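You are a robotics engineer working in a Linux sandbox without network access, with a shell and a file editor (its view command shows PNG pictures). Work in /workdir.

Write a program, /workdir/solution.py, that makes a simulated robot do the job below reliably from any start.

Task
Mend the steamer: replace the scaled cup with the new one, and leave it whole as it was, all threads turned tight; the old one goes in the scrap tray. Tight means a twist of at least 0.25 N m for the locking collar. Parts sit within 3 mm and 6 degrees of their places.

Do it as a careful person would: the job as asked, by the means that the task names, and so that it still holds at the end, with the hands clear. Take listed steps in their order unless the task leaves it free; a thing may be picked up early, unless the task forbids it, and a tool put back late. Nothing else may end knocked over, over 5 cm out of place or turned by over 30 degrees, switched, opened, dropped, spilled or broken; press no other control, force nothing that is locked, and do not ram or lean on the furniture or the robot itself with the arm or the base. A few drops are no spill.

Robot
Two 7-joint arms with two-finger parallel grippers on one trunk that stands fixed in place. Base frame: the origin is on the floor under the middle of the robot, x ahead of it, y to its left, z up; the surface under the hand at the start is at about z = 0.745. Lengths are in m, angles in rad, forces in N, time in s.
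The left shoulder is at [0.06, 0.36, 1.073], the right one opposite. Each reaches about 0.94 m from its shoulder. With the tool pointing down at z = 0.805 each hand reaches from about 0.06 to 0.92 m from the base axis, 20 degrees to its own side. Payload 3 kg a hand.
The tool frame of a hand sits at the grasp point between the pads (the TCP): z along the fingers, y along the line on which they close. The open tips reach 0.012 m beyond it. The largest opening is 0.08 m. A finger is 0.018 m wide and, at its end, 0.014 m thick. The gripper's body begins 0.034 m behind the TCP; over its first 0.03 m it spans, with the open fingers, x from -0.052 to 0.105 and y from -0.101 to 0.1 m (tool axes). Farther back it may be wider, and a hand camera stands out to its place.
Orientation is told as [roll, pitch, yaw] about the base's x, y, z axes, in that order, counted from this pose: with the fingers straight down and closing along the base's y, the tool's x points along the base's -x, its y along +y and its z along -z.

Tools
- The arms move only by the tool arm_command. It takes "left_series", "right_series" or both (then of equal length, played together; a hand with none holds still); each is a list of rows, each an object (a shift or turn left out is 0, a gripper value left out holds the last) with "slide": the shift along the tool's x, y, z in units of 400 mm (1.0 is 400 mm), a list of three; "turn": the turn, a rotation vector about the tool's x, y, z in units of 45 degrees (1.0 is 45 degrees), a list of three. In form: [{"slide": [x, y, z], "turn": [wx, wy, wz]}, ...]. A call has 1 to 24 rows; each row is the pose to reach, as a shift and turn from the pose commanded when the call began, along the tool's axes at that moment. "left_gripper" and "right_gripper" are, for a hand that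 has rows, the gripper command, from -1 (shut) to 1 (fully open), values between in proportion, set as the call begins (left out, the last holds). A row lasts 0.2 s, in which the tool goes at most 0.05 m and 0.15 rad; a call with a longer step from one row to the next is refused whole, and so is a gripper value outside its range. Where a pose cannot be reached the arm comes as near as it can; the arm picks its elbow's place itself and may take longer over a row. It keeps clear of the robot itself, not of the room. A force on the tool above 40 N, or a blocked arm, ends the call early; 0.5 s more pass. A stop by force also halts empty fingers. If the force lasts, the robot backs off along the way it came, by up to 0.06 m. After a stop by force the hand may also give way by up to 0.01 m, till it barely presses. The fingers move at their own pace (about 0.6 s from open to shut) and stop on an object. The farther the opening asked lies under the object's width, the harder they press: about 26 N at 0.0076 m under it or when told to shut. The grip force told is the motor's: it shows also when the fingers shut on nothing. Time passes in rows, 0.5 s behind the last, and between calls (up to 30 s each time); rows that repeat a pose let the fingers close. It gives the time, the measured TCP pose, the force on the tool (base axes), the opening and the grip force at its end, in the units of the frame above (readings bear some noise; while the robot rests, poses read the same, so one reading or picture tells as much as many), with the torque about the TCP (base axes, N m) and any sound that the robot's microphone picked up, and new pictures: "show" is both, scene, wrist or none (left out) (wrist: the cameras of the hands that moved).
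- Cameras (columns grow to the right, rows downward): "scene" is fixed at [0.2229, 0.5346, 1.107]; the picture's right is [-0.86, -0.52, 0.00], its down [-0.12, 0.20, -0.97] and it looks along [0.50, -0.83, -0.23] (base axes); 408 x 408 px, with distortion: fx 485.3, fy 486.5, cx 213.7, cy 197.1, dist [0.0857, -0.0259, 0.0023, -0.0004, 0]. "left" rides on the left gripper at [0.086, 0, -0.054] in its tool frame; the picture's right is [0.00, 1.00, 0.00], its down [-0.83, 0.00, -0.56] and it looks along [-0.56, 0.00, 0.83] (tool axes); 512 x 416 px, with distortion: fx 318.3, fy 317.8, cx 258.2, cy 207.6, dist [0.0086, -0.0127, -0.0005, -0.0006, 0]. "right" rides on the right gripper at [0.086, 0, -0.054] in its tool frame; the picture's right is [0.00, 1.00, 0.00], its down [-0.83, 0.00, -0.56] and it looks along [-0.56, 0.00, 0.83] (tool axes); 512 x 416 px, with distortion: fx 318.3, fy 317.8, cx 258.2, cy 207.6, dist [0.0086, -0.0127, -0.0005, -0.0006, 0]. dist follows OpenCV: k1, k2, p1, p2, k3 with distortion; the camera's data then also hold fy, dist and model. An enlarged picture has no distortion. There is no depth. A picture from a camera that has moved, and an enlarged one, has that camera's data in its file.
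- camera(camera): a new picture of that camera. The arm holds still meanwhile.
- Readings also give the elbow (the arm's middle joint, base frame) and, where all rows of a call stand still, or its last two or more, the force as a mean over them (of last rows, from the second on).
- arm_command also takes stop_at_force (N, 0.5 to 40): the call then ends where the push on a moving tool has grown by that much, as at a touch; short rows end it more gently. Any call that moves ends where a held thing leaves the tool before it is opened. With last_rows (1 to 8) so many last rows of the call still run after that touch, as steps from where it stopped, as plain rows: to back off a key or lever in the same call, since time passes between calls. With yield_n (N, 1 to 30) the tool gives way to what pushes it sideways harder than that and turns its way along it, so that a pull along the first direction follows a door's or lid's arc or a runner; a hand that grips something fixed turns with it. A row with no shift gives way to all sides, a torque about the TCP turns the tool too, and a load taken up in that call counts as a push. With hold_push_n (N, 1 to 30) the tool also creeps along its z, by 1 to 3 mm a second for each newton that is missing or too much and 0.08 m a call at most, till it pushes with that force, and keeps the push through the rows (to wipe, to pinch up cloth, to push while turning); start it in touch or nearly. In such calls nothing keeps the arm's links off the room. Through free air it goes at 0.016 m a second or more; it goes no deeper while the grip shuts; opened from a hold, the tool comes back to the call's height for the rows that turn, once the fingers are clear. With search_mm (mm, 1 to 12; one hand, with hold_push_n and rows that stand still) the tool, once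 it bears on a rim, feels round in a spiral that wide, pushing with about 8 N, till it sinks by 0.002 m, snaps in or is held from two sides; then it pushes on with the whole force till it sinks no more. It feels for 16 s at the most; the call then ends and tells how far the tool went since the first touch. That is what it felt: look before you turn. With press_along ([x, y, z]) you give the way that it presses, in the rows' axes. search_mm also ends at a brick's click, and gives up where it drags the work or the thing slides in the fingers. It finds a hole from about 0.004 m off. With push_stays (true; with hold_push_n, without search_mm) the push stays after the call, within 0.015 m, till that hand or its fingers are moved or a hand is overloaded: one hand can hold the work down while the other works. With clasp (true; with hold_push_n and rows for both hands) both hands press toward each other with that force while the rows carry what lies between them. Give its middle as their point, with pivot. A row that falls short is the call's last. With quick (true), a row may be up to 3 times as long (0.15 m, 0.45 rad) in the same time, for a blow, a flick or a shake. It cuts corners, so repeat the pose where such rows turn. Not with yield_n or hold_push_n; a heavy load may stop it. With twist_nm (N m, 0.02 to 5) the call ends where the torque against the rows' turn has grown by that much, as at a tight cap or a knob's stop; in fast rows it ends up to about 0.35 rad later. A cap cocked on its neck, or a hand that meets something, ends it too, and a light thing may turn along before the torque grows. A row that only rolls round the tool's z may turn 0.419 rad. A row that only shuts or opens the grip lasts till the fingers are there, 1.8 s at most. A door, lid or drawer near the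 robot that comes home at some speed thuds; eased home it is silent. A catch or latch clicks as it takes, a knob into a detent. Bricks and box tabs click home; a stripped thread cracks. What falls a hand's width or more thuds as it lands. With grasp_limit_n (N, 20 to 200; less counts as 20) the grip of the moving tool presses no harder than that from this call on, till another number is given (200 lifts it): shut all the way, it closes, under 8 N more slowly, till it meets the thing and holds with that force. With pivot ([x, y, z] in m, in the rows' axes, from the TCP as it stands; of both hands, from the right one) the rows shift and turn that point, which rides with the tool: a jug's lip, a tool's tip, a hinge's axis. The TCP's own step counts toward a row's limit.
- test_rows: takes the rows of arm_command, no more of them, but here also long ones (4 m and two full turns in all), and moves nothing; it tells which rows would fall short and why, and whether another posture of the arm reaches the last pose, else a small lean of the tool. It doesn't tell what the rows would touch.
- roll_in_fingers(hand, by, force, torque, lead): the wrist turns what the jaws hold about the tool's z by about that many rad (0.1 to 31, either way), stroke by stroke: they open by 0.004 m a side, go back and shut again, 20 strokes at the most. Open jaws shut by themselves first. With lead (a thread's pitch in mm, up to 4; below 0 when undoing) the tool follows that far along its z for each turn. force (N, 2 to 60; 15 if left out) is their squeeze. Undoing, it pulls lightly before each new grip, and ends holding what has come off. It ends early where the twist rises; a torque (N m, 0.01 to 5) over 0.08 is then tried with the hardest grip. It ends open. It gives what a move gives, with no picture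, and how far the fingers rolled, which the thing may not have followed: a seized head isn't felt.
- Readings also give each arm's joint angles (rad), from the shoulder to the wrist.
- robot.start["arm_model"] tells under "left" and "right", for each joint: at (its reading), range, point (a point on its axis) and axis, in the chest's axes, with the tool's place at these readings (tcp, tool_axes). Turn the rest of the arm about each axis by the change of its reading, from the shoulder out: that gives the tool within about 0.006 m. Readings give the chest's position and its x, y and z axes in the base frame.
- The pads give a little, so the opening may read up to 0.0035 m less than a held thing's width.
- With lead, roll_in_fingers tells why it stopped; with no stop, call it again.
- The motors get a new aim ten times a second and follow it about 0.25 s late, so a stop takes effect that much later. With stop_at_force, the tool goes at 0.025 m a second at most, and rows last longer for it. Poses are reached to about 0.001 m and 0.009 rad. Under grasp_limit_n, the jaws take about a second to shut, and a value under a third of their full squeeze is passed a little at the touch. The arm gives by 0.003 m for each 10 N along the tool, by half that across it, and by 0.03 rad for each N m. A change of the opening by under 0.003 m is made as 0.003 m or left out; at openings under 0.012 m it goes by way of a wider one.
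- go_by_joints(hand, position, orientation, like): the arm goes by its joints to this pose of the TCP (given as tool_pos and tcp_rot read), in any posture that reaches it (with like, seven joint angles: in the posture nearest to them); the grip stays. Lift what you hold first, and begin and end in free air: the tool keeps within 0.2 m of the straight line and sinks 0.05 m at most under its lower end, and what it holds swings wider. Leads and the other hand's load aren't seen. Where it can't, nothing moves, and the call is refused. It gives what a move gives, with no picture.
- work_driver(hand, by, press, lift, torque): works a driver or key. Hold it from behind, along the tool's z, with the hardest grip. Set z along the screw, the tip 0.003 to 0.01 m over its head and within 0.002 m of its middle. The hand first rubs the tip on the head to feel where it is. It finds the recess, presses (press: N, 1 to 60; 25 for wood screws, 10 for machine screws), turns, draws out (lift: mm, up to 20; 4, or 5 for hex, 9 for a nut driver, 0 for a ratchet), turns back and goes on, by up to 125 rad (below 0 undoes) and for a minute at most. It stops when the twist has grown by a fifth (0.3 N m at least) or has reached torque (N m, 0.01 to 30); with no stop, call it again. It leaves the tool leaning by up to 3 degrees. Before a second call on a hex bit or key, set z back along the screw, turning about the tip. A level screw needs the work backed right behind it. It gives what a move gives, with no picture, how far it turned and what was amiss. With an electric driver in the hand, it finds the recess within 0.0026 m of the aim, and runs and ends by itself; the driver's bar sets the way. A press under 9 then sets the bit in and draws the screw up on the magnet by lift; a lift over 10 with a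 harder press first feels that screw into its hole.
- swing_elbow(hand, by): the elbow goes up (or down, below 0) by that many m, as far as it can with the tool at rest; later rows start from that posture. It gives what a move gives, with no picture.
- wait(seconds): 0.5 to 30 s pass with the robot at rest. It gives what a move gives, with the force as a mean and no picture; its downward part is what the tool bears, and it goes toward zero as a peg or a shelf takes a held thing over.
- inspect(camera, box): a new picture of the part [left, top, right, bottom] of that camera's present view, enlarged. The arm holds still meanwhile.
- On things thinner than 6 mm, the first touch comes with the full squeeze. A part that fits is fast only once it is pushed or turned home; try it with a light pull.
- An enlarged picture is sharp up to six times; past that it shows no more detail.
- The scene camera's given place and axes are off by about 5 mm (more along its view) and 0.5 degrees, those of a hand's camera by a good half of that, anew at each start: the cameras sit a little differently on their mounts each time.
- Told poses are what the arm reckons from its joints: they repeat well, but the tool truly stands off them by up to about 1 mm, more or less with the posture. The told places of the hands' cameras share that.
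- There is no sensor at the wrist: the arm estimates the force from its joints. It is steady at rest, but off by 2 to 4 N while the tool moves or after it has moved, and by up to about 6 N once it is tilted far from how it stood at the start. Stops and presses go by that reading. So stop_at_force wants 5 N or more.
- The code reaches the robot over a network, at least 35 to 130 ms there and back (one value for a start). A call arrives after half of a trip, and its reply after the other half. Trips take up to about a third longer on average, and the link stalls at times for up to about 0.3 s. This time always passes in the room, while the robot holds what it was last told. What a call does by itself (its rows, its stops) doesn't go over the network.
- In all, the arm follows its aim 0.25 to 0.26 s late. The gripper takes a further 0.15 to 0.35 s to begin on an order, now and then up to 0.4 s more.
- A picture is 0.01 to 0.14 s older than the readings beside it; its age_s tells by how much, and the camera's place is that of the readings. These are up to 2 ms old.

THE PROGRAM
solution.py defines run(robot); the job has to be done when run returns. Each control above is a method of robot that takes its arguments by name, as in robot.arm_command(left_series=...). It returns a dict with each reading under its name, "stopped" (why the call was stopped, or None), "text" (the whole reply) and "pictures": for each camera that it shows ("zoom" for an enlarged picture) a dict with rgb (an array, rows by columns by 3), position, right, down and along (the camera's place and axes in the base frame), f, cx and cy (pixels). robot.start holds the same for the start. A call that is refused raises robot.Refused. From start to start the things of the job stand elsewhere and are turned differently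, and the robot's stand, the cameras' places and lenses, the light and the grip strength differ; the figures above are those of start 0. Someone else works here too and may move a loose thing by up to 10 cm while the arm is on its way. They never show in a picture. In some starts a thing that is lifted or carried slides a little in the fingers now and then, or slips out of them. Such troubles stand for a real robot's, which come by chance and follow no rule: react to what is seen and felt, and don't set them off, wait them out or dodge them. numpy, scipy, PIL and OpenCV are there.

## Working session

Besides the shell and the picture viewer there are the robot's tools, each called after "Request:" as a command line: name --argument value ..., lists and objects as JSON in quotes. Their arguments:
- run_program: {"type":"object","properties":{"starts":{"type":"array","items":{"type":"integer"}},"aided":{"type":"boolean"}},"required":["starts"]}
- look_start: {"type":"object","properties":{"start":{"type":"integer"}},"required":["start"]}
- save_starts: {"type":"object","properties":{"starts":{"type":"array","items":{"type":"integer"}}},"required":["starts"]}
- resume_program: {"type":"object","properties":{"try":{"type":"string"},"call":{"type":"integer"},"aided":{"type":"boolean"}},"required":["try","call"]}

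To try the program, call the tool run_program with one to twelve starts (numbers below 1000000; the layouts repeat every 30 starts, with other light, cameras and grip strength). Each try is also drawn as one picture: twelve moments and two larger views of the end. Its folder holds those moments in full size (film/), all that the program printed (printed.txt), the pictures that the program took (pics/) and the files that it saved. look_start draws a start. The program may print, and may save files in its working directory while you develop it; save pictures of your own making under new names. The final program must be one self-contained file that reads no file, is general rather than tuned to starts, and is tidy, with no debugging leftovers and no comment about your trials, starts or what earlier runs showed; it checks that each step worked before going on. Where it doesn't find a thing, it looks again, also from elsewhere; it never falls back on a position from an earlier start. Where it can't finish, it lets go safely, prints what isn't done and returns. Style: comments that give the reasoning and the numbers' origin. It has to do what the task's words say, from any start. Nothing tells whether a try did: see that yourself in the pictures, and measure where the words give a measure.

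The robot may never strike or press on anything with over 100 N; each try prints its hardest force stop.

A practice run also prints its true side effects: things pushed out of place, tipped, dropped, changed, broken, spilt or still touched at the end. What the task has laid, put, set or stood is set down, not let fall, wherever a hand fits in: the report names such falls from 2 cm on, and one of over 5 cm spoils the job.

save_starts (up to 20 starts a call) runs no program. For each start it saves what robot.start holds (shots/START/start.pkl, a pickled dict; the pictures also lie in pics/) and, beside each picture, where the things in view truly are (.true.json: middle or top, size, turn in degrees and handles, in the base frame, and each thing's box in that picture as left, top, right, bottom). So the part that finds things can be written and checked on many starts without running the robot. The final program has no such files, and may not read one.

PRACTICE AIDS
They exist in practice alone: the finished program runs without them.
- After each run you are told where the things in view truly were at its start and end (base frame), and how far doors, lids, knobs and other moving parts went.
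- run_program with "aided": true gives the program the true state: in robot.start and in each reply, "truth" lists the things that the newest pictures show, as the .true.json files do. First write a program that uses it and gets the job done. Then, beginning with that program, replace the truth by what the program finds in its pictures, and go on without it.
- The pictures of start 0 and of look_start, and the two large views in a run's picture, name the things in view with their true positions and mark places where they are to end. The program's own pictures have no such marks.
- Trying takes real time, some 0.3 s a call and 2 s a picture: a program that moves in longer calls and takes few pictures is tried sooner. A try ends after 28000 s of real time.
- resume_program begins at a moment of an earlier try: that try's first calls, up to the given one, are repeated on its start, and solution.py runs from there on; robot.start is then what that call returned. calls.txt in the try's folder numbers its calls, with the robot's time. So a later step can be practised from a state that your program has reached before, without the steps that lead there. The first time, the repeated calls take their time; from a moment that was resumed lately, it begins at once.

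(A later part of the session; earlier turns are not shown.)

```bash
cd /workdir; sed -n 258,516p src/e_job.py
```

```text
        """The pose of a part that has fallen onto the steamer, or None."""
        self.see_steamer(arm)
        sunk = [self.base.raised(height) for height in np.arange(part.rest, part.entry + 0.003, 0.004)]
        spot = self.base.raised(part.entry - 0.008).foot
        views = self.both_sides(arm, part, spot + part.shape.height / 2 * UP)
        score, pose = find_askew(views, part.shape, spot, (0.15, 0.3, 0.5, 0.7), self.blockers(arm, part), sunk)
        print('! perched', part.name, round(score, 2), part.shape.middle(pose).round(3), np.degrees(pose.tilt).round(1))
        return pose if score > BEYOND_DOUBT and pose.foot[2] > sunk[0].foot[2] - 0.003 else None

    def see_part(self, arm, part):
        """Find a part that is in no hand. One that got away over the steamer may be in its place again."""
        last = part.pose
        pose = self.see_on_steamer(arm, part) if self.above_base(last) else None
        if pose and np.linalg.norm(pose.foot - self.base.raised(part.rest).foot) < 0.003 and pose.tilt < 0.06:
            self.stack[part], part.pose, part.lost = part.rest, None, False
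            return
        if part.lost:
            last = part.shape.resting(np.r_[last.foot[:2], BOARD])
        tilts = part.tilts if part.fallen else (0.0,)
        for guess in () if pose else self.guesses(arm, part.body, tilts, last, part):
            pose = self.close_look(arm, part.body, tilts, guess, part)
            if part.fallen:
                pose = self.second_look(arm, part, pose, guess)
            if pose:
                break
        if pose is None:
            raise Mishap(f'the {part.name} is not to be found')
        part.pose, part.lost = pose, False
        if part.fallen: print('! fallen', part.name, part.shape.middle(pose).round(3), np.degrees([pose.tilt, pose.heading]).round())

    def see_basket(self, arm):
        """Find the basket after a fall, and see whether its lid is still on."""
        basket, lid = self.basket, self.lid
        last, basket.shape = basket.pose, BARE_BASKET
        self.see_part(arm, basket)
        pose = basket.pose or self.base.raised(basket.rest)
        middle = basket.shape.middle(pose)
        views = self.both_sides(arm, basket, middle)
        # The knob tells its attitude much better than the squat basket alone does.
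        score, whole = find_askew(views, BASKET, middle - 0.016 * UP, (0, 0.2, 0.45), self.blockers(arm, basket))
        print('! whole', round(score, 2), round(whole.tilt, 2), [lid_on(view, whole) for view in views])
        if score > BEYOND_DOUBT and basket.pose:
            pose = whole
        if pose.tilt < 0.9 and all(lid_on(view, pose) for view in views):
            basket.shape, basket.pose = BASKET, basket.pose and pose
            self.parted, lid.pose, lid.lost = False, None, False
            return
        if not self.parted:
            self.parted, lid.pose, lid.fallen, lid.lost = True, last, True, True
        if not 2 < pose.tilt < 3:  # at such a tilt the basket rests on its lid, and hides it
            with contextlib.suppress(Mishap):
                self.see_part(arm, lid)  # it may lie where a finger has to go

    def see_tray(self, arm):
        for view in self.overviews(arm, self.tray):
            tray = find_tray(view)
            if tray is not None:
                self.tray = tray
                return
        raise Mishap('the scrap tray is not to be found')

    def see_load(self, arm, view):
        """Measure how the load sits in the fingers. If the picture is no good, the last measure stands."""
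        score, pose = find_held(view, arm.load.body, arm.load_pose(), Pose(arm.place, arm.frame))
        if score > 0.3:
            arm.note_load(pose)

    def survey(self):
        """Find the steamer, the new cup, the tray and room to put things down."""
        middle = Pose([0.72, 0.0, BOARD])  # of what the two hands reach together
        views = []
        for ahead, aside in ((0.40, 0.2), (0.52, 0.16), (0.33, 0.33)):
            for arm in sorted(self.arms, key=lambda arm: abs(arm.place[1])):
                self.travel(arm, np.array([ahead, aside * arm.outward, 1.15]), facing(-aside * arm.outward))
            views += [arm.look() for arm in self.arms]
            score, self.base = max((hit for view in views for hit in scan(view, self.steamer(), middle, 0.32)[:1]),
                                   key=lambda hit: hit[0])
            if score < SURE:
                self.base = None
                continue
            hits = [hit for view in views for hit in scan(view, self.new_cup.body, self.base, 0.4, self.things())]
            score, cup = max((hit for hit in hits if apart(hit[1].foot, self.base.foot) > 0.085), key=lambda hit: hit[0])
            trays = [tray for tray in map(find_tray, views) if tray is not None]
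            if score > SURE and trays:
                self.new_cup.pose, self.tray, self.spots = cup, trays[-1], bare_spots(views)
                return
        raise Stuck('the steamer, the new cup and the tray are not all to be found')

    def calibrate(self, arm):
        """Measure how the camera sits on the hand, from views of the steamer with the hand turned."""
        self.see_steamer(arm)
        views, poses, body = [], [], self.steamer()
        for distance, lean, spin in ((0.22, 0, 1.3), (0.22, 0, -1.3), (0.22, 0, 0), (0.28, 0.3, 0), (0.36, 0, 0)):
            views.append(self.look_at(arm, body, self.base, distance, lean, spin))
            start = slide(views[-1], body, self.base, 0.02)[1]
            score, pose = fit(views[-1:], body, start, np.array([0.008] * 3 + [FIXED] * 3))
            if score < SURE:
                raise Mishap('the steamer has been moved')
            poses.append(pose)
        score, mount, pose = calibrate(views, body, poses, arm.mount)
        if score < SURE:
            raise Mishap('the views of the steamer do not agree')
        arm.mount, arm.calibrated, self.base = mount, True, pose

    # Taking and putting

    def grip_pose(self, arm, part, heading, lean):
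        """The tool's place, from the foot of an upright part, and its axes."""
        if part is self.hood:
            heading -= PINCH_SIDE * arm.outward
            inward = np.array([np.cos(heading), np.sin(heading), 0.0])
            return part.grip_height * UP - PINCH_RADIUS * inward, facing(heading, HOOD_SLOPE, np.pi / 2 * arm.outward)
        # A leaning finger reaches deeper with its corner; only 14 mm of a cup stand out of the base.
        corner = 0.012 * (np.cos(lean) - 1) + 0.009 * np.sin(lean)
        return (part.grip_height + corner) * UP, facing(heading, lean)

    def grasp(self, arm, part, pose, goal):
        """Close the fingers on a standing part, leaning so that the same grip also reaches the goal."""
        heading = arm.heading(pose.foot)
        if part is self.hood and pose.tilt > 0.5:  # by the top of its rim
            heading = pose.heading + PINCH_SIDE * arm.outward
        cocked = turn(tip_between(UP, pose.axis))
        options = []
        for lean, offset in lattice(np.arange(0, 0.65, 0.08), self.turns(part)):
            place, frame = self.grip_pose(arm, part, heading + offset, lean)
            there = self.grip_pose(arm, part, arm.heading(goal), lean)
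            poses = [(pose.foot + cocked @ place + rise * UP, cocked @ frame) for rise in (0.0, 0.06)]
            options.append((4 * lean + abs(offset), poses + [(goal + there[0], there[1])], heading + offset))
        try:
            _, poses, heading = self.choose(arm, options, but=self.base if part in self.stack else part)
        except Mishap:
            if pose.tilt > 0.9:  # its rim is out of reach, but its neck may not be
                self.stand_up(arm, part)
            raise
        self.approach(arm, part, *poses[0])
        self.shut_on(arm, part)
        self.take_up(arm, part, Pose(pose.foot, cocked @ turn(heading * UP)))

    def before(self, part, place, frame):
        """Where the TCP is, backed off along the fingers, when their tips clear the part by 15 mm."""
        pose = self.base.raised(self.stack[part]) if part in self.stack else part.pose
        points = (pose.to_world(part.shape.surface()) - place) @ frame
        return place + (points[abs(points[:, 0]) < 0.025, 2].min() - 0.027) * frame[:, 2] if part is not self.hood \
            else place - 0.046 * frame[:, 2]

    def approach(self, arm, part, place, frame, width=None):
        """Bring the open fingers round a part, after a last look that it is still there."""
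        self.travel(arm, self.before(part, place, frame), frame)
        arm.span = width or part.width
        arm.set_fingers(arm.opening)
        body, pose, but = (self.steamer(), self.base, self.base) if part in self.stack else (part.body, part.pose, part)
        score, seen = fit([arm.look()], body, pose, STANDING, self.blockers(arm, but))
        if score and (score < LIKELY or apart(seen.foot, pose.foot) > 0.003):  # no score: a neighbour hides it
            raise Mishap(f'the {part.name} is no longer where it was')
        if arm.move(place, frame, 0.005, stop_at_force=TOUCH) and np.linalg.norm(arm.place - place) > 0.002:
            self.bumps.append((place, frame))
            raise Mishap(f'the hand met something on its way to the {part.name}')

    def shut_on(self, arm, part):
        arm.set_fingers(0.0)
        if not arm.grips():
            raise Mishap(f'the fingers missed the {part.name}')

    def take_up(self, arm, part, pose):
        """From now on the part rides with the hand; the pose's heading marks the way that the hand faces."""
        arm.load, part.pose = part, None
        arm.note_load(pose)
        self.stack.pop(part, None)

    def lower(self, arm, height):
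        """Lower the load till it is borne; gives how far above that height its foot has stopped."""
        for force in (TOUCH, TOUCH + 2):  # the first stop may be the reading's noise
            drop = arm.load_pose().foot[2] - height + 0.004
            arm.move(arm.place - drop * UP, pace=0.004, stop_at_force=force)
            short = arm.load_pose().foot[2] - height
            if short < 0.002:
                break
        return short

    def let_go(self, arm, part):
        arm.load = None
        arm.set_fingers(arm.opening)
        arm.go(self.before(part, arm.place, arm.frame), pace=0.015)

    def set_down(self, arm, spot, tilt=0.0, turns=None):
        """Stand the load on a spot (or lay it there), turned from the arm's heading by one of `turns`."""
        part = arm.load

        def over(height, heading):
            return arm.carrying(part.shape.resting(spot + height * UP, heading, tilt))

        options = [(abs(offset), [over(0.004, arm.heading(spot) + offset)], arm.heading(spot) + offset)
                   for offset in (self.turns(part) if turns is None else turns)]
        heading = self.choose(arm, options)[2]
        self.travel(arm, *over(0.025, heading))  # 7 mm over the tray's rim, 16 mm over the board's edge
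        self.see_load(arm, arm.look())
        arm.go(*over(0.012, heading), 0.005)
        pose = part.shape.resting(spot, heading, tilt)
        if self.lower(arm, pose.foot[2]) > 0.004:
            raise Mishap(f'something is in the way where the {part.name} was to stand')
        part.pose, part.fallen = pose, tilt > 0
        self.let_go(arm, part)

    def righting(self, arm, part):
        """How to turn a fallen part toward upright in one go: (tilt to leave it at, waist, lean).

        The hand takes it leaning with the camera low, and sets it down leaning the other way, as far
        as the gripper's body clears the table at both ends. The part topples the rest of the way.
        """
        tilt, points = part.pose.tilt, arm.points()
        for goal in np.arange(max(rest for rest in part.tilts if rest < tilt - 0.5), tilt, 0.1):
            grips = lattice(part.waists, np.arange(0, 1, 0.05))
            room = [min(part.shape.resting(np.zeros(3), 0, now).to_world(waist * UP)[2]
                        + (points @ facing(np.pi, lean + now - tilt)[2]).min() for now in (tilt, goal))
                    for waist, lean in grips]
            if max(room) > 0.005:
                break
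        return goal, *grips[np.argmax(room)]

    def open_spot(self, arm, part):
        """A spot for righting a part, and the side (1 is left) to which the fingers can lean there."""
        spots, points = self.spots[::5], arm.points()
        # Toward the other shoulder the forearm would meet the trunk.
        spots = spots[(abs(apart(spots, arm.shoulder) - 0.58) < 0.16) & (apart(spots, arm.shoulder * [1, -1, 1]) > 0.58)]
        rooms = np.array([[self.gaps(points, spot + 0.025 * UP, facing(arm.heading(spot) + side, 0.9), part).min()
                           for side in (-np.pi / 2, np.pi / 2)] for spot in spots]).clip(0, 0.05)
        merit = 4 * rooms.max(axis=1) + rooms.min(axis=1) - 0.05 * apart(spots, part.pose.foot)
        if self.lid.lost:  # it lies somewhere near
            merit += np.minimum(apart(spots, self.lid.pose.foot), 0.2)
        return spots[merit.argmax()], 2 * rooms[merit.argmax()].argmax() - 1

    def stand_up(self, arm, part):
        """Turn a fallen part toward upright, or else take it to where there is room for that."""
        pose, middle = part.pose, part.shape.middle(part.pose)
        goal, waist, slant = self.righting(arm, part)
        ahead, inverted = arm.heading(middle), pose.tilt > 3
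        handle = 0.0 if inverted else min(part.waists, key=lambda waist: abs(waist - part.shape.height / 2))
        options = []
        for heading in ahead + np.arange(24) * np.pi / 12 if inverted else [pose.heading]:
            held = Pose(pose.foot, tipped(heading, pose.tilt))
            if 1.0 < abs(wrap(heading - ahead)) < 2.2:  # the arm can lean the hand that far only sideways
                options.append((0, [(held.to_world(waist * UP), facing(heading + np.pi, slant))], held, waist, goal))
            # Just to move it, the hand may lean for its reach and to dodge a neighbour.
            for lean, dodge, spin in lattice(np.arange(0, 0.9, 0.2), [0, -0.4, 0.4], [0] if inverted else [0, np.pi]):
                tip = facing(ahead, lean) @ facing(ahead).T @ facing(heading, dodge) @ facing(heading).T
                cost, frame = 1 + 4 * (lean + abs(dodge)), tip @ facing(heading + spin)
                options.append((cost, [(held.to_world(handle * UP), frame)], held, handle, pose.tilt))
                if part.shape is CUP and not inverted and not dodge:  # last resort: by the top of its ends
                    across = middle + 0.023 * UP, frame @ turn(np.pi / 2 * UP)
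                    options.append((cost + 6, [across], held, handle, pose.tilt))
        _, poses, held, waist, goal = self.choose(arm, options, but=part)
        self.approach(arm, part, *poses[0], part.shape.width_at(waist))
        self.shut_on(arm, part)
        spot, side = self.open_spot(arm, part)
        side *= -1 if goal == pose.tilt else 1  # the fingers lean toward its foot to take it, and its top to leave it
        self.take_up(arm, part, held)
        try:
            arm.go(arm.place + 0.025 * UP, pace=0.008)
            self.set_down(arm, spot, goal, side * np.pi / 2 * np.array([0.8, 1, 1.2, 2.8, 3, 3.2]))
```

```bash
cd /workdir; cat src/a_head.py src/d_arm.py
```

```text
"""Mend the steamer: take off hood, collar and basket, swap the cup, and build it up again.

Every part is round, so each is described by its section. The hand cameras match the outline
of that section to the edges in a picture, which gives a part's place to a few tenths of a
millimetre once a camera's error on its mount has been measured. The fits need that: the cup
has only 0.5 mm of play in the base.
"""
import contextlib
import itertools

import cv2
import numpy as np
from scipy.spatial.transform import Rotation

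UP = np.array([0.0, 0.0, 1.0])
TABLE = 0.745           # given with the task
BOARD = TABLE + 0.0085  # the work board is a plate of that thickness
TRAY_FLOOR = BOARD + 0.004
TRAY_RIM = BOARD + 0.022


class Stuck(Exception):
    """A step cannot be finished."""


class Mishap(Exception):
    """A step went wrong in a way that a fresh look and a new try may put right."""


def turn(vector):
    """Rotation matrix (or a stack of them) of a rotation vector."""
    return Rotation.from_rotvec(vector).as_matrix()


def tipped(heading, tilt):
    """Axes whose z is tipped from the vertical by `tilt`, toward `heading`."""
    return turn(heading * UP) @ turn([0, tilt, 0])


def tip_between(a, b):
    """The smallest rotation vector that takes one direction to another."""
    return np.cross(a, b) / np.sinc(np.arccos(np.clip(a @ b, -1, 1)) / np.pi)


def turn_of(matrix):
    return Rotation.from_matrix(matrix).as_rotvec()


def unit(vector):
    return vector / np.linalg.norm(vector, axis=-1, keepdims=True)


def wrap(angle):
    return (angle + np.pi) % (2 * np.pi) - np.pi


def apart(a, b):
    """Distance as seen from above."""
    return np.linalg.norm((np.asarray(a)[..., :2] - np.asarray(b)[..., :2]), axis=-1)


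def beside(point, start, end):
    """Distance from the straight way between two places, as seen from above."""
    way = (end - start) * [1, 1, 0]
    share = ((point - start) * way).sum(axis=-1) / ((way * way).sum(axis=-1) + 1e-9)
    return apart(point, start + np.clip(share, 0, 1)[..., None] * way)


def lattice(*axes):
    return np.stack(np.meshgrid(*axes, indexing='ij'), axis=-1).reshape(-1, len(axes))


# ------------------------------------------------------------------------------------- moving

DOWN = np.diag([-1.0, 1.0, -1.0])        # the tool's axes with the fingers straight down
CAMERA = np.array([0.086, 0.0, -0.054])  # in the tool's frame
OPEN = 0.08
EASY_REACH = 0.70                        # shoulder to wrist; the two links add up to 0.719 m


def facing(heading, lean=0.0, spin=0.0):
    """Tool axes: the fingers lean toward `heading`, and the hand is spun about them."""
    return tipped(heading, -lean) @ turn(spin * UP) @ DOWN


def row(shift=np.zeros(3), spin=np.zeros(3)):
    """A row of arm_command, from metres and radians."""
    return {'slide': (np.asarray(shift) / 0.4).tolist(), 'turn': (np.asarray(spin) / (np.pi / 4)).tolist()}


class Arm:
    """One arm, its camera and what it holds."""

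    def __init__(self, robot, side):
        self.robot, self.side = robot, side
        self.outward = 1 if side == 'left' else -1
        self.shoulder = np.array([0.06, 0.36 * self.outward, 1.073])
        # The last joint's range is lopsided: this is the hand's spin in the middle of it.
        self.easy_spin = self.outward * np.mean(robot.start['arm_model'][side]['range'][6])
        self.reply = robot.start
        self.mount, self.calibrated = np.zeros(6), False
        self.load = None  # the part in the fingers
        self.hold = None  # and its pose in the tool's frame
        self.span = OPEN  # the width of what the fingers are to hold

    def read(self, name):
        return np.array(self.reply[f'{self.side}_{name}'], float)

    @property
    def place(self):
        return self.read('tool_pos')

    @property
    def frame(self):
        return Rotation.from_euler('xyz', self.read('tcp_rot')).as_matrix() @ DOWN

    @property
    def width(self):
        return float(self.read('grip_width'))

    @property
    def opening(self):
        """Of the fingers, to pass round what they are to hold."""
        return float(np.clip(self.span + 0.02, 0.03, OPEN))

    def heard(self, sound):
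        return any(line.startswith('heard') and sound in line for line in self.reply['text'].split('\n'))

    def heading(self, point):
        return np.arctan2(*(point - self.shoulder)[1::-1])

    def stretch(self, place, frame):
        """From the shoulder to the wrist, which lies 0.21 m behind the TCP and 0.088 m off its axis."""
        arm = place - 0.21 * frame[:, 2] - self.shoulder
        along = arm @ frame[:, 2]
        return np.hypot(along, np.linalg.norm(arm - along * frame[:, 2]) - 0.088)

    def twist(self, place, frame):
        """About how far the last joint stands from the middle of its range at that pose."""
        _, _, z, w = Rotation.from_matrix(frame @ DOWN.T).as_quat()
        return wrap(2 * np.arctan2(z, w) - self.heading(place) - self.easy_spin)

    def swing(self, place, frame):
        """The turn to that pose, as (angle, axes at a share of it).

        The fingers' axis takes the shortest way, which keeps the wrist within reach, and the hand
        rolls about it the way round that the last joint allows.
        """
        first = self.frame
        yaw = self.twist(place, frame) + self.heading(place) - self.twist(self.place, first) - self.heading(self.place)
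        tip = tip_between(first[:, 2], frame[:, 2])
        roll = wrap(turn_of(first.T @ turn(-tip) @ frame)[2] + yaw) - yaw
        return np.hypot(np.linalg.norm(tip), roll), lambda share: turn(share * tip) @ first @ turn(share * roll * UP)

    def row_to(self, place, frame):
        return row((place - self.place) @ self.frame, turn_of(self.frame.T @ frame))

    def reaches(self, place, frame):
        """Whether the arm can get there by way of a point above it, clear of the robot itself."""
        half, whole = (turn_of(self.frame.T @ self.swing(place, frame)[1](share)) for share in (0.5, 1))
        if half @ whole < 0:  # the long way round
            whole -= 2 * np.pi * unit(whole)
        shift, rise = (place - self.place) @ self.frame, 0.05 * UP @ self.frame
        rows = [row((shift + rise) / 2, half), row(shift + rise, whole), row(shift, whole)]
        return 'fall short' not in self.robot.test_rows(**{f'{self.side}_series': rows})['text']

    def load_pose(self):
        return Pose(self.place + self.frame @ self.hold.foot, self.frame @ self.hold.frame)

    def note_load(self, pose):
        self.hold = Pose((pose.foot - self.place) @ self.frame, self.frame.T @ pose.frame)

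    def carrying(self, pose):
        """The tool's place and axes at which the load has that pose."""
        frame = pose.frame @ self.hold.frame.T
        return pose.foot - frame @ self.hold.foot, frame

    def points(self):
        """Points over the fingers, the gripper's body, the wrist and the load, in the tool's frame."""
        half = self.width / 2 if self.load else 0.036
        fingers = [[x, side * (half + y), z] for x in (-0.009, 0.009) for side in (-1, 1)
                   for y, z in ((0, 0.012), (0.014, 0.012), (0.018, -0.005), (0.026, -0.02))]
        bar = lattice([-0.035, 0, 0.035], np.linspace(-0.1, 0.1, 9), [-0.034, -0.064])
        camera = lattice([-0.052, 0.06, 0.083, 0.105], [-0.03, 0, 0.03], [-0.034, -0.064])
        wrist = [[0.06 * np.cos(angle), 0.06 * np.sin(angle), z]
                 for angle in np.arange(8) * np.pi / 4 for z in (-0.1, -0.15, -0.2, -0.25)]
        load = self.hold.to_world(self.load.shape.surface()) if self.load else np.zeros((0, 3))
        return np.vstack([fingers, bar, camera, wrist, load])

    def grips(self):
        """The pads give by up to 3.5 mm, and a stepped part may sit on a narrower or wider step."""
        return max(self.span - 0.012, 0.001) < self.width < self.span + 0.008

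    def play(self, rows, opening=None, **options):
        """Run rows; tells whether the call was stopped. Notices a load that has got away."""
        options[f'{self.side}_series'] = rows
        if opening is not None:
            options[f'{self.side}_gripper'] = 2 * opening / OPEN - 1
        self.reply = self.robot.arm_command(**options)
        stopped = self.reply['stopped'] or ''
        if self.load and ('left the tool' in stopped or not self.grips()):
            part, self.load = self.load, None
            part.pose, part.fallen, part.lost = self.load_pose(), True, True
            raise Mishap(f'the {part.name} slipped out of the fingers')
        return bool(stopped)

    def set_fingers(self, opening):
        self.play([row()], opening)

    def move(self, place, frame=None, pace=0.04, **options):
        """In a straight line from the measured pose, `pace` m a row; tells whether it was stopped."""
        frame = self.frame if frame is None else frame
        while True:
            angle, axes = self.swing(place, frame)
            count = int(max(np.linalg.norm(place - self.place) / pace, angle / 0.125)) + 1
            shares = np.minimum(np.arange(1, min(count + 1, 24) + 1) / count, 1)  # the last row settles
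            rows = [self.row_to(self.place + share * (place - self.place), axes(share)) for share in shares]
            stopped = self.play(rows, **options)
            if stopped or count < 24 or 'out of reach' in self.reply['text']:
                return stopped

    def go(self, place, frame=None, pace=0.04):
        """A move through free air, which has to arrive.

        Each move lands within about 0.5 mm, however short it is, so nothing finer is corrected.
        """
        frame = self.frame if frame is None else frame
        for allowed in (0.002, 0.003, 0.005):
            if self.move(place, frame, pace):
                raise Mishap(f'the {self.side} arm was stopped: {self.reply["stopped"]}')
            if np.linalg.norm(place - self.place) < allowed:
                return
        raise Mishap(f'the {self.side} arm cannot get to {place.round(2)}')

    def roll(self, angle, pace, **options):
        """Turn about the tool's axis; over 0 is anticlockwise seen from above. Gives (stopped, angle)."""
        before = self.frame
        count = int(np.ceil(abs(angle) / pace))
        stopped = self.play([row(spin=-angle * UP * (i + 1) / count) for i in range(count)], **options)
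        turned = turn_of(self.frame @ before.T)[2]
        return stopped, turned + 2 * np.pi * round((angle / 2 - turned) / (2 * np.pi))

    def press(self, force, rows=6, **options):
        """Bear straight down with that force."""
        self.play([row()] * rows, hold_push_n=force, press_along=(-UP @ self.frame).tolist(), **options)

    def tuck_elbow(self, allowed=1.2):
        """Bring the elbow back over the arm if it has wandered, toward a wall or the other arm."""
        aside = (self.read('elbow') - self.shoulder)[1] * self.outward
        if aside > 0.09 or abs(self.read('joint angles')[2]) > allowed:
            self.reply = self.robot.swing_elbow(hand=self.side, by=0.2)

    def look(self):
        return View(self.robot.camera(camera=self.side)['pictures'][self.side], self.mount)
```

```bash
cd /workdir; cat src/b_shapes.py; diff dev/src_v9/e_job.py src/e_job.py | head -150
```

```text
# ---------------------------------------------------------------------------------- the parts

class Pose:
    """Where a round part is: the middle of its foot, and a frame whose z is its axis."""

    def __init__(self, foot, frame=np.eye(3)):
        self.foot, self.frame = np.array(foot, float), frame

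    def to_world(self, points):
        return points @ self.frame.T + self.foot

    def to_local(self, points):
        return (points - self.foot) @ self.frame

    def moved(self, step):
        """Shifted by step[:3] and turned about the foot by step[3:], in base axes."""
        return Pose(self.foot + step[:3], turn(step[3:]) @ self.frame)

    def raised(self, height):
        return Pose(self.to_world(height * UP), self.frame)

    @property
    def axis(self):
        return self.frame[:, 2]

    @property
    def tilt(self):
        return np.arccos(np.clip(self.axis[2], -1, 1))

    @property
    def heading(self):
        """The way that its x axis points if it stands, or its top if it lies."""
        return np.arctan2(-self.frame[0, 1], self.frame[1, 1])


# What a corner of a section shows in a picture: an edge only where it is the silhouette,
# an edge from wherever it is seen, or nothing to rely on.
SOFT, SHARP, NONE = range(3)


class Shape:
    """A solid of revolution, from the corners (radius mm, height mm, kind) of its section."""

    CELL = 0.00025
    ROSE = np.array([way(np.arange(48) * np.pi / 24) for way in (np.cos, np.sin)])  # directions in the section

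    def __init__(self, *corners):
        self.section = np.array([corner[:2] for corner in corners]) / 1000
        self.kinds = [corner[2] for corner in corners]
        self.radius, self.height = self.section.max(axis=0)
        solid = np.zeros((int(self.height / self.CELL) + 4, int(self.radius / self.CELL) + 4), np.uint8)
        cv2.fillPoly(solid, [np.round(self.section / self.CELL).astype(np.int32) + [0, 1]], 1)
        # A cell smaller all round, so that a ray which only grazes the surface is not hidden.
        self.solid = cv2.erode(solid, np.ones((3, 3), np.uint8)) > 0
        self.skin = np.vstack([np.linspace(a, b, int(np.linalg.norm(b - a) / 0.005) + 1, endpoint=False)
                               for a, b in zip(self.section, self.section[1:])])

    def middle(self, pose):
        return pose.to_world(self.height / 2 * UP)

    def resting(self, spot, heading=0.0, tilt=0.0):
        """Its pose with its middle over a spot of a level surface, tipped by `tilt` toward `heading`."""
        frame = tipped(heading, tilt)
        lift = (self.section @ [np.sin(tilt), -np.cos(tilt)]).max()
        return Pose(spot + lift * UP - self.height / 2 * frame[:, 2] * [1, 1, 0], frame)

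    def width_at(self, height):
        """Between two pads at that height."""
        return 2 * self.skin[abs(self.skin[:, 1] - height) < 0.006, 0].max()

    def distance(self, points):
        """From points (in its own frame) to its convex hull, so that a hollow does not count as room."""
        flat = np.c_[np.hypot(points[:, 0], points[:, 1]), points[:, 2]]
        return (flat @ self.ROSE - (self.section @ self.ROSE).max(axis=0)).max(axis=1)

    def surface(self):
        """Points spread over it, for keeping it clear of other things."""
        r, z, angle = *self.skin[::2].T[:, :, None], np.linspace(0, 2 * np.pi, 12, endpoint=False)
        return np.stack([r * np.cos(angle), r * np.sin(angle), z + 0 * angle], axis=-1).reshape(-1, 3)

    def hides(self, points, eye):
        """Which points lie behind the solid as seen from the eye (both in its own frame)."""
        rays = unit(eye - points)
        middle, size = self.height / 2 * UP, np.hypot(self.radius, self.height / 2)
        nearest = ((middle - points) * rays).sum(axis=1)
        passes = np.linalg.norm(points + nearest[:, None] * rays - middle, axis=1) < size
        steps = np.maximum(nearest[passes, None] + np.arange(-size, size, 0.001), 0.002)
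        way = points[passes, None] + steps[..., None] * rays[passes, None]
        rows = np.round(way[..., 2] / self.CELL).astype(int) + 1
        cols = np.round(np.hypot(way[..., 0], way[..., 1]) / self.CELL).astype(int)
        passes[passes] = self.solid[np.clip(rows, 0, self.solid.shape[0] - 1),
                                    np.minimum(cols, self.solid.shape[1] - 1)].any(axis=1)
        return passes

    def edges(self, eye, spacing):
        """Points and directions of the edges that an eye would see if nothing hid them."""
        along = unit(np.diff(self.section, axis=0))
        normals = np.c_[along[:, 1], -along[:, 0]]
        away, bearing = max(np.hypot(eye[0], eye[1]), 1e-6), np.arctan2(eye[1], eye[0])
        points, directions = [], []
        for i in range(1, len(self.section) - 1):
            (r, z), kind = self.section[i], self.kinds[i]
            if kind == SHARP or (kind == SOFT and along[i] @ normals[i - 1] < 0):
                # The corner's circle is a silhouette where just one of its two faces is seen.
                angle = np.linspace(0, 2 * np.pi, int(2 * np.pi * r / spacing) + 8, endpoint=False)
                sight = np.c_[away * np.cos(angle) - r, np.full(len(angle), eye[2] - z)]
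                before, after = sight @ normals[i - 1] > 0, sight @ normals[i] > 0
                angle = angle[before | after if kind == SHARP else before != after] + bearing
                points.append(np.c_[r * np.cos(angle), r * np.sin(angle), np.full(len(angle), z)])
                directions.append(np.c_[-np.sin(angle), np.cos(angle), np.zeros(len(angle))])
            if NONE not in self.kinds[i:i + 2] and normals[i, 0] > 0.1:
                # An outer face has two straight silhouettes, where the sight is tangent to it.
                cosine = (r - normals[i, 1] / normals[i, 0] * (eye[2] - z)) / away
                side = self.section[i + 1] - self.section[i]
                count = int(np.linalg.norm(side) / spacing + 0.7)
                if abs(cosine) < 1 and count:
                    line = self.section[i] + np.outer((np.arange(count) + 0.5) / count, side)
                    for angle in bearing + np.arccos(cosine) * np.array([1, -1]):
                        plane = np.array([[np.cos(angle), np.sin(angle), 0], UP])
                        points.append(line @ plane)
                        directions.append(np.tile(along[i] @ plane, (count, 1)))
        return np.vstack(points), np.vstack(directions)


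# The sections were measured from pictures taken all round each part.
BASE = Shape((0, 0, NONE), (60, 0, NONE), (60, 4, NONE), (64.2, 4.5, SOFT), (64, 11.5, NONE),
             (63.7, 12.6, SHARP), (63.4, 22, SOFT), (62.6, 32, SOFT), (62.1, 38, SOFT), (58.6, 48, SOFT),
             (51.8, 61, SOFT), (48.2, 68.5, SOFT), (46, 71.7, SOFT), (34, 74.5, NONE), (32.5, 75, NONE),
             (32.3, 85.3, SOFT), (28, 85, NONE), (26.4, 83.8, SHARP), (26.5, 45, NONE), (0, 45, NONE))
CUP = Shape((0, 0, NONE), (25.8, 0, SHARP), (26, 53.9, SHARP), (23, 53.9, SHARP), (23, 3, NONE), (0, 3, NONE))
BASKET = Shape((0, 0, NONE), (21.5, 0, SOFT), (22, 16, SOFT), (26.2, 16.4, SOFT), (26, 28, NONE),
               (25, 28.1, NONE), (24.8, 31.3, SHARP), (4, 31.5, NONE), (4, 37, NONE), (6.9, 37.3, SOFT),
               (6.5, 49, SOFT), (0, 49, NONE))  # with the vent lid on it
BARE_BASKET = Shape((0, 0, NONE), (20, 0, SOFT), (22, 2, SOFT), (22, 16, SOFT), (26.2, 16.4, SHARP),
                    (26.1, 28, SHARP), (0, 28, NONE))  # from outside only, so it fits with or without the lid
LID = Shape((0, 0, NONE), (18.5, 0, SHARP), (19, 5, NONE), (25, 5, SOFT), (24.8, 8.3, SHARP), (4, 8.5, NONE),
            (4, 14, NONE), (6.9, 14.3, SOFT), (6.5, 26, SOFT), (0, 26, NONE))
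COLLAR = Shape((0, 0, NONE), (37.4, 0, SOFT), (37.6, 14, SOFT), (30.8, 21.5, SOFT), (30.6, 43.3, SOFT),
               (27.4, 43.6, SOFT), (27.6, 60, SOFT), (23.2, 61.2, SOFT), (22.7, 73, SOFT), (18.8, 73, SHARP),
               (19, 30, NONE), (0, 30, NONE))
HOOD = Shape((0, 0, NONE), (26.4, 0, SOFT), (26.4, 20, SOFT), (55, 70, SOFT), (61, 84.9, SOFT),
             (62.5, 85.9, SOFT), (62.9, 87.2, SOFT), (62.5, 88.5, SOFT), (61.4, 89.4, SOFT), (59.8, 89.4, SOFT),
             (58.7, 88.5, SOFT), (58.3, 87.2, SOFT), (58.7, 85.9, SOFT), (59, 84.9, NONE), (53, 70, NONE),
             (24.4, 21, NONE), (0, 21, NONE))
HOOD_SLOPE = np.arctan2(55 - 26.4, 70 - 20)  # of its wall, from the vertical


class Part:
    """A part that gets carried. `rest`, `seat` and `entry` are heights of its foot above the base's."""

    def __init__(self, name, shape, entry, rest, seat, grip_height, width, tilts, waists):
        self.name, self.shape = name, shape
        self.entry = entry              # where it first meets what it goes on or into
        self.rest = rest                # where it stops under its own weight
        self.seat = seat                # where it belongs
        self.grip_height = grip_height  # of the TCP above its foot
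        self.width = width              # between the pads
        self.tilts = tilts              # at which it may come to rest after a fall
        self.waists = waists            # heights above its foot where it can then be gripped
        self.pose = None                # while it is off the steamer and in no hand
        self.fallen = False             # so it need not be upright
        self.lost = False               # not seen since its fall

    @property
    def body(self):
        return [(self.shape, 0.0)]


13c13
< ASKEW = 0.2, 0.45, 1.2, 1.95, 2.8  # tilts from which to seek a part that leans on an edge
---
> ASKEW = 0.2, 0.45, 1.2, 1.95, 2.35, 2.8  # tilts from which to seek a part that leans on an edge
42c42
<         self.base = self.tray = self.spots = self.leaflet = None
---
>         self.base = self.tray = self.spots = None
70c70
<                          for shape, pose in self.things(but)] + [self.before_leaflet(points).min()])
---
>                          for shape, pose in self.things(but)] + [self.in_bounds(points).min()])
72,74c72,74
<     def before_leaflet(self, points):
<         """How far points are from where the leaflet stands: 0.27 m high, and leaning back."""
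<         if self.leaflet is None:
---
>     def in_bounds(self, points):
>         """How far points are from the leaflet behind the steamer, and from the walls of the corner."""
>         if self.spots is None:
76,77c76,78
<         x, y, z = (points - self.leaflet).T
<         return np.max([0.3 * z - x, y, z - 0.27], axis=0)
---
>         x, y, z = (points - self.base.foot).T
>         leaflet = np.max([0.155 + 0.3 * z - x, y - 0.14, z - 0.27], axis=0)  # leans back from the board's far edge
>         return np.min([leaflet, 0.32 - x, y + 0.66], axis=0)  # 0.05 m short of each wall, to leave room for the arm
117a119
>             arm.tuck_elbow(0.5)  # drawn back, an arm that is rolled inward swings its elbow far out
142c144,145
<             return min(self.gaps(points, *pose, but).min(), Pose(*pose).to_world(points)[:, 2].min() - TABLE)
---
>             body = self.gaps(points[points[:, 2] < -0.03], *pose).min()  # only the fingers may go round `but`
>             return min(self.gaps(points, *pose, but).min(), body, Pose(*pose).to_world(points)[:, 2].min() - TABLE)
187,188c190,193
<         shape, blockers = body[0][0], self.blockers(arm, but)
<         for span, view in zip((0.28, 0.28, 0.4, 0.4), self.overviews(arm, last.foot)):
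---
>         shape, blockers, tried = body[0][0], self.blockers(arm, but), []
>         nearby = (self.look_at(arm, body, last, 0.27, spin=spin) for spin in (0.8, -0.8))
>         views = itertools.chain(nearby, self.overviews(arm, last.foot))
>         for span, view in zip((0.12, 0.16, 0.28, 0.28, 0.4, 0.4), views):
191c196
<             tried = []
---
>             limit = len(tried) + 2
194,195c199,200
<                 reachable = apart(middle, arm.shoulder) < 0.92 and self.before_leaflet(middle) > shape.radius
<                 if score > CHANCE + 0.1 and len(tried) < 2 and reachable and vacant(shape, pose, blockers + tried):
---
>                 reachable = apart(middle, arm.shoulder) < 0.92 and self.in_bounds(middle) > shape.radius
>                 if score > LIKELY and len(tried) < limit and reachable and vacant(shape, pose, blockers + tried):
247c252,253
<         if askew > max(BEYOND_DOUBT, flat + 0.05):
---
>         usual = min(abs(leaning.tilt - tilt) for tilt in part.tilts) < 0.03  # a wrong fit would not end just so
>         if askew > max(LIKELY if usual else BEYOND_DOUBT, flat + 0.05) and vacant(part.shape, leaning, blockers):
249c255
<         return pose if flat > 0.4 else None
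---
>         return pose if flat > LIKELY else None
298c304,305
<         elif not self.parted:
---
>             return
>         if not self.parted:
300c307,309
<             self.see_part(arm, lid)  # it may lie where a finger has to go
---
>         if not 2 < pose.tilt < 3:  # at such a tilt the basket rests on its lid, and hides it
>             with contextlib.suppress(Mishap):
>                 self.see_part(arm, lid)  # it may lie where a finger has to go
334d342
<                 self.leaflet = self.base.foot + [0.155, 0.14, 0]  # the board's far edge, from here to the right
378c386,391
<         _, poses, heading = self.choose(arm, options, but=self.base if part in self.stack else part)
---
>         try:
>             _, poses, heading = self.choose(arm, options, but=self.base if part in self.stack else part)
>         except Mishap:
>             if pose.tilt > 0.9:  # its rim is out of reach, but its neck may not be
>                 self.stand_up(arm, part)
>             raise
397c410
<         if score and (score < 0.4 or apart(seen.foot, pose.foot) > 0.003):  # no score: a neighbour hides it
---
>         if score and (score < LIKELY or apart(seen.foot, pose.foot) > 0.003):  # no score: a neighbour hides it
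463a477,488
>     def open_spot(self, arm, part):
>         """A spot for righting a part, and the side (1 is left) to which the fingers can lean there."""
>         spots, points = self.spots[::5], arm.points()
>         # Toward the other shoulder the forearm would meet the trunk.
>         spots = spots[(abs(apart(spots, arm.shoulder) - 0.58) < 0.16) & (apart(spots, arm.shoulder * [1, -1, 1]) > 0.58)]
>         rooms = np.array([[self.gaps(points, spot + 0.025 * UP, facing(arm.heading(spot) + side, 0.9), part).min()
>                            for side in (-np.pi / 2, np.pi / 2)] for spot in spots]).clip(0, 0.05)
>         merit = 4 * rooms.max(axis=1) + rooms.min(axis=1) - 0.05 * apart(spots, part.pose.foot)
>         if self.lid.lost:  # it lies somewhere near
>             merit += np.minimum(apart(spots, self.lid.pose.foot), 0.2)
>         return spots[merit.argmax()], 2 * rooms[merit.argmax()].argmax() - 1
> 
476c501
<             for lean, dodge, spin in lattice([0, 0.15, 0.3], [0, -0.4, 0.4], [0] if inverted else [0, np.pi]):
---
>             for lean, dodge, spin in lattice(np.arange(0, 0.9, 0.2), [0, -0.4, 0.4], [0] if inverted else [0, np.pi]):
486c511,512
<         spot = self.free_spot(arm, part)
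---
>         spot, side = self.open_spot(arm, part)
>         side *= -1 if goal == pose.tilt else 1  # the fingers lean toward its foot to take it, and its top to leave it
490c516
<             self.set_down(arm, spot, goal, np.pi / 2 * np.array([0.8, 1, 1.2, -0.8, -1, -1.2]))
---
>             self.set_down(arm, spot, goal, side * np.pi / 2 * np.array([0.8, 1, 1.2, 2.8, 3, 3.2]))
505c531
<         for _ in range(5):
---
>         for _ in range(7):
524,525c550,551
<         plain += 20 * np.maximum(0, (spots - hub)[:, 1] * arm.outward - 0.36)  # the table ends at a wall
<         plain += 4 * np.maximum(0, 0.13 - self.before_leaflet(spots))
---
>         plain += 20 * np.maximum(0, (hub - spots)[:, 1] - 0.36)  # the elbow is to stay off the side wall
>         plain += 4 * np.maximum(0, 0.13 - self.in_bounds(spots))
777a804
>             arm.tuck_elbow()
```

```bash
cd /workdir; for s in 108 112 117 119 120; do echo "== $s"; head -c 1800 runs/072_start$s/printed.txt; done; cat dev/sh2.sh dev/show.sh; cat dev/rf.py
```

```text
== 108
[34] ! drop face hood [0.041 0.155 0.014]
[35] take off the face hood: the face hood slipped out of the fingers
[44] ! second face hood 0.0 None 0.71 0.01
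[44] ! fallen face hood [0.759 0.202 0.798] [ 0. 98.]
[153] ! drop scaled cup [-0.06  -0.192  0.05 ]
[154] scrap the scaled cup: the scaled cup slipped out of the fingers
[165] ! second scaled cup 0.0 None 0.29 1.08
[175] ! second scaled cup 0.78 1.57 0.78 1.57
[175] ! fallen scaled cup [ 0.632 -0.146  0.779] [90. 98.]
[199] ! second scaled cup 0.57 1.57 0.36 1.99
[199] ! fallen scaled cup [ 0.688 -0.483  0.77 ] [90. 61.]
[221] ! second scaled cup 0.59 1.57 0.28 2.01
[221] ! fallen scaled cup [ 0.661 -0.514  0.77 ] [90. 57.]
[243] ! second scaled cup 0.53 1.57 0.36 1.96
[243] ! fallen scaled cup [ 0.677 -0.524  0.77 ] [90. 58.]
[265] ! second scaled cup 0.56 1.57 0.37 1.96
[265] ! fallen scaled cup [ 0.673 -0.522  0.77 ] [90. 58.]
[287] ! second scaled cup 0.57 1.57 0.32 2.01
[287] ! fallen scaled cup [ 0.674 -0.522  0.77 ] [90. 57.]
[309] ! second scaled cup 0.59 1.57 0.22 2.66
[309] ! fallen scaled cup [ 0.665 -0.517  0.77 ] [90. 58.]
[323] scrap the scaled cup: the scaled cup cannot be stood up
[327] Not done: scrap the scaled cup; put on the new cup; put on the herb basket; put on the locking collar; tighten the collar; put on the face hood; press the hood home; check the work
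== 112
[115] ! drop scaled cup [-0.039 -0.124  0.079]
[116] scrap the scaled cup: the scaled cup slipped out of the fingers
[127] ! second scaled cup 0.87 0.0 0.87 0.0
[127] ! fallen scaled cup [ 0.62  -0.163  0.782] [ 0. -4.]
[170] ! drop new cup [-0.017  0.111  0.095]
[171] put on the new cup: the new cup slipped out of the fingers
[181] ! perched new cup 0.4 [ 0.661 -0.039  0.831] 11.1
[192] ! second new cup 0.0 None 0.27 1.99
[200] ! second new cup 0.55 1.57 0.57 1.56
[200] ! fallen new cup [0.697 0.066 0.78 ] [  90. -173.]
[229] ! second new cup 0.31 1.57 0.27 2.0
[239] ! second new cup 0.29 1.57 0.29 2.67
[249] ! second new cup 0.0 None 0.27 1.97
[255] ! second new cup 0.0 None 0.36 1.19
[263] ! second new cup 0.0 None 0.08 1.22
[272] ! second new cup 0.0 None 0.44 1.76
[275] put on the new cup: the right arm cannot get to [ 0.18 -0.59  0.96]
[291] ! second new cup 0.54 1.57 0.29 2.67
[291] ! fallen new cup [ 0.67  -0.528  0.771] [  90. -125.]
[320] ! second new cup 0.51 1.57 0.33 2.72
[320] ! fallen new cup [ 0.668 -0.526  0.771] [  90. -106.]
[349] ! second new cup 0.31 1.57 0.29 2.01
[364] ! second new cup 0.59 1.57 0.22 2.69
[364] ! fallen new cup [ 0.668 -0.528  0.771] [  90. -123.]
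[392] ! second new cup 0.36 1.57 0.31 2.07
[408] ! second new cup 0.49 1.57 0.29 2.73
[408] ! fallen new cup [ 0.668 -0.526  0.771] [  90. -106.]
[437] ! second new cup 0.3 1.57 0.28 2.67
[452] ! second new cup 0.58 1.57 0.23 1.22
[452] ! fallen new cup [ 0.667 -0.531  0.771] [  90. -124.]
[481] ! second new cup 0.49 1.57 0.31 2.72
[481] ! fallen new cup [ 0.668 -0.527  0.771] [  90. -106.]
[510] ! second new cup 0.32 1.57 0.27 2.67
[525] ! second new cup 0.52 1.57 0.27 2.67
[525] ! fallen new cup [ 0.666 -0.53   0.77 ] [  90. -124.]
[541] put on the new cup: the new cup cannot be stood == 117
[129] ! drop scaled cup [ 0.001 -0.     0.097]
[130] scrap the scaled cup: the scaled cup slipped out of the fingers
[141] ! perched scaled cup 0.37 [0.712 0.009 0.832] 5.5
[148] ! second scaled cup 0.0 None 0.15 2.26
[156] ! second scaled cup 0.86 3.14 0.86 3.13
[156] ! fallen scaled cup [ 0.694 -0.15   0.781] [180.   0.]
[178] ! second scaled cup 0.48 3.14 0.49 3.12
[178] ! fallen scaled cup [ 0.711 -0.5    0.772] [180.   0.]
[205] ! second scaled cup 0.6 1.57 0.28 2.79
[205] ! fallen scaled cup [ 0.708 -0.502  0.772] [ 90. -84.]
[227] ! second scaled cup 0.59 1.57 0.37 1.89
[227] ! fallen scaled cup [ 0.706 -0.498  0.772] [90. 60.]
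[250] ! second scaled cup 0.57 1.57 0.36 1.97
[250] ! fallen scaled cup [ 0.682 -0.523  0.772] [90. 57.]
[272] ! second scaled cup 0.57 1.57 0.34 1.98
[272] ! fallen scaled cup [ 0.684 -0.523  0.772] [90. 58.]
[294] ! second scaled cup 0.55 1.57 0.39 1.9
[294] ! fallen scaled cup [ 0.678 -0.518  0.772] [  90. -123.]
[308] scrap the scaled cup: the scaled cup cannot be stood up
[313] Not done: scrap the scaled cup; put on the new cup; put on the herb basket; put on the locking collar; tighten the collar; put on the face hood; press the hood home; check the work
== 119
[77] ! drop locking collar [-0.026 -0.015  0.142]
[78] take off the locking collar: the locking collar slipped out of the fingers
[87] ! second locking collar 0.0 None 0.08 1.17
[101] ! second locking collar 0.77 1.78 0.21 2.08
[101] ! fallen locking collar [0.555 0.019 0.775] [102. -19.]
[101] take off the locking collar: there is no room for the left hand
[112] ! second locking collar 0.76 1.78 0.26 2.06
[112] ! fallen locking collar [0.555 0.019 0.775] [102. -19.]
[112] take off the locking collar: there is no room for the left hand
[123] ! second locking collar 0.75 1.78 0.23 2.07
[123] ! fallen locking collar [0.555 0.019 0.775] [102. -18.]
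[123] take off the locking collar: there is no room for the left hand
[134] ! second locking collar 0.77 1.78 0.2 2.52
[134] ! fallen locking collar [0.555 0.019 0.775] [102. -18.]
[134] take off the locking collar: there is no room for the left hand
[145] ! second locking collar 0.76 1.78 0.25 2.07
[145] ! fallen locking collar [0.555 0.018 0.775] [102. -19.]
[145] take off the locking collar: there is no room for the left hand
[150] Not done: take off the locking collar; take off the herb basket; scrap the scaled cup; put on the new cup; put on the herb basket; put on the locking collar; tighten the collar; put on the face hood; 
== 120
[30] ! drop face hood [-0.034  0.024  0.157]
[31] take off the face hood: the face hood slipped out of the fingers
[40] ! second face hood 0.0 None 0.1 0.4
[52] ! second face hood 0.33 1.17 0.73 1.27
[52] ! fallen face hood [ 0.579 -0.172  0.792] [  73. -146.]
[103] ! drop locking collar [-0.014  0.009  0.142]
[104] take off the locking collar: the locking collar slipped out of the fingers
[113] ! second locking collar 0.0 None 0.1 2.2
[127] ! second locking collar 0.75 1.78 0.25 2.62
[127] ! fallen locking collar [ 0.558 -0.17   0.776] [102.  47.]
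[127] take off the locking collar: there is no room for the right hand
[138] ! second locking collar 0.75 1.78 0.26 2.11
[138] ! fallen locking collar [ 0.558 -0.17   0.776] [102.  47.]
[138] take off the locking collar: there is no room for the right hand
[149] ! second locking collar 0.76 1.78 0.25 2.1
[149] ! fallen locking collar [ 0.558 -0.17   0.776] [102.  47.]
[149] take off the locking collar: there is no room for the right hand
[160] ! second locking collar 0.75 1.78 0.27 2.17
[160] ! fallen locking collar [ 0.558 -0.17   0.776] [102.  47.]
[160] take off the locking collar: there is no room for the right hand
[171] ! second locking collar 0.76 1.78 0.76 1.77
[171] ! fallen locking collar [ 0.558 -0.17   0.776] [102.  47.]
[171] take off the locking collar: there is no room for the right hand
[175] Not done: take off the locking collar; take off the herb basket; scrap the scaled cup; put on the new cup; put on the herb basket; put on the locking collar; tighten the collar; put on the face hood; 
#!/bin/bash
# compact trace: sh2.sh RUN from to THING
W=400 /workdir/dev/show.sh $1 $2 $3 t | python3 -c "
import sys,re
keep=sys.argv[1].split(',') if len(sys.argv)>1 else []
fits=[]
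def flush():
    global fits
    if fits: print('     ',len(fits),'fits, best',max(fits,key=lambda l:float(l.split()[1])).strip()); fits=[]
for l in sys.stdin:
    l=l.rstrip()
    if l.strip().startswith('fit '): fits.append(l); continue
    flush()
    l=re.sub(r'(\w+)=\[[^]]*\]\S* ?',lambda m:m.group(0) if m.group(1) in keep else '',l)
    l=re.sub(r' Tz \S+','',l); l=re.sub(r' el \S+','',l)
    print(l[:200])
flush()
" $4
#!/bin/bash
# usage: show.sh RUNPREFIX from to
d=$(ls -d /workdir/runs/$1* | tail -1); cut -c1-400 $(find $d -name trace.txt | head -1) | awk -v a=${2:-0} -v b=${3:-9999} '/^#/{n=substr($1,2)+0} n>=a&&n<=b' | if [ -z "$4" ]; then sed 's/ \(new\|base\|hood\|collar\|basket\|sca\|tray\|top\)=.*//'; else cat; fi | cut -c1-${W:-220}
# several resumes with a fallen part in one build: rf.py "TRY CALL STEP STOP PART x y z" ...
import sys,pickle,glob,base64,zlib,re
R={}
for a in sys.argv[1:]:
    tr,call,step,stop,part,*xyz=a.split()
    d=sorted(glob.glob(f'/workdir/runs/{tr}*'))[-1]; S=pickle.load(open(d+'/states.pkl','rb'))
    t=[float(m[2]) for m in (re.match(r'#(\d+) ([\d.]+) ',l) for l in open(d+'/trace.txt')) if m and int(m[1])<=int(call)][-1]
    R[t]=(int(step),S[int(step)][2],int(stop),part,[float(x) for x in xyz]); print(d,call,t,S[int(step)][1])
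open('/workdir/dev/_res.py','w').write(f'''
import base64,zlib
_R=_pickle.loads(zlib.decompress(base64.b64decode({base64.b64encode(zlib.compress(pickle.dumps(R)))!r})))
_run3=run
def run(robot):
    global _RESUME,_STOP,_PATCH
    step,state,_STOP,name,xyz=_R[min(_R,key=lambda t:abs(t-robot.start['t']))]; _RESUME=(step,state)
    def _PATCH(job):
        if name=='-': return
        p=getattr(job,name); job.stack.pop(p,None); p.pose=Pose(xyz); p.fallen=p.lost=True
        if name=='collar': job.threaded=False; job.wound=0
    _run3(robot)
''')
```

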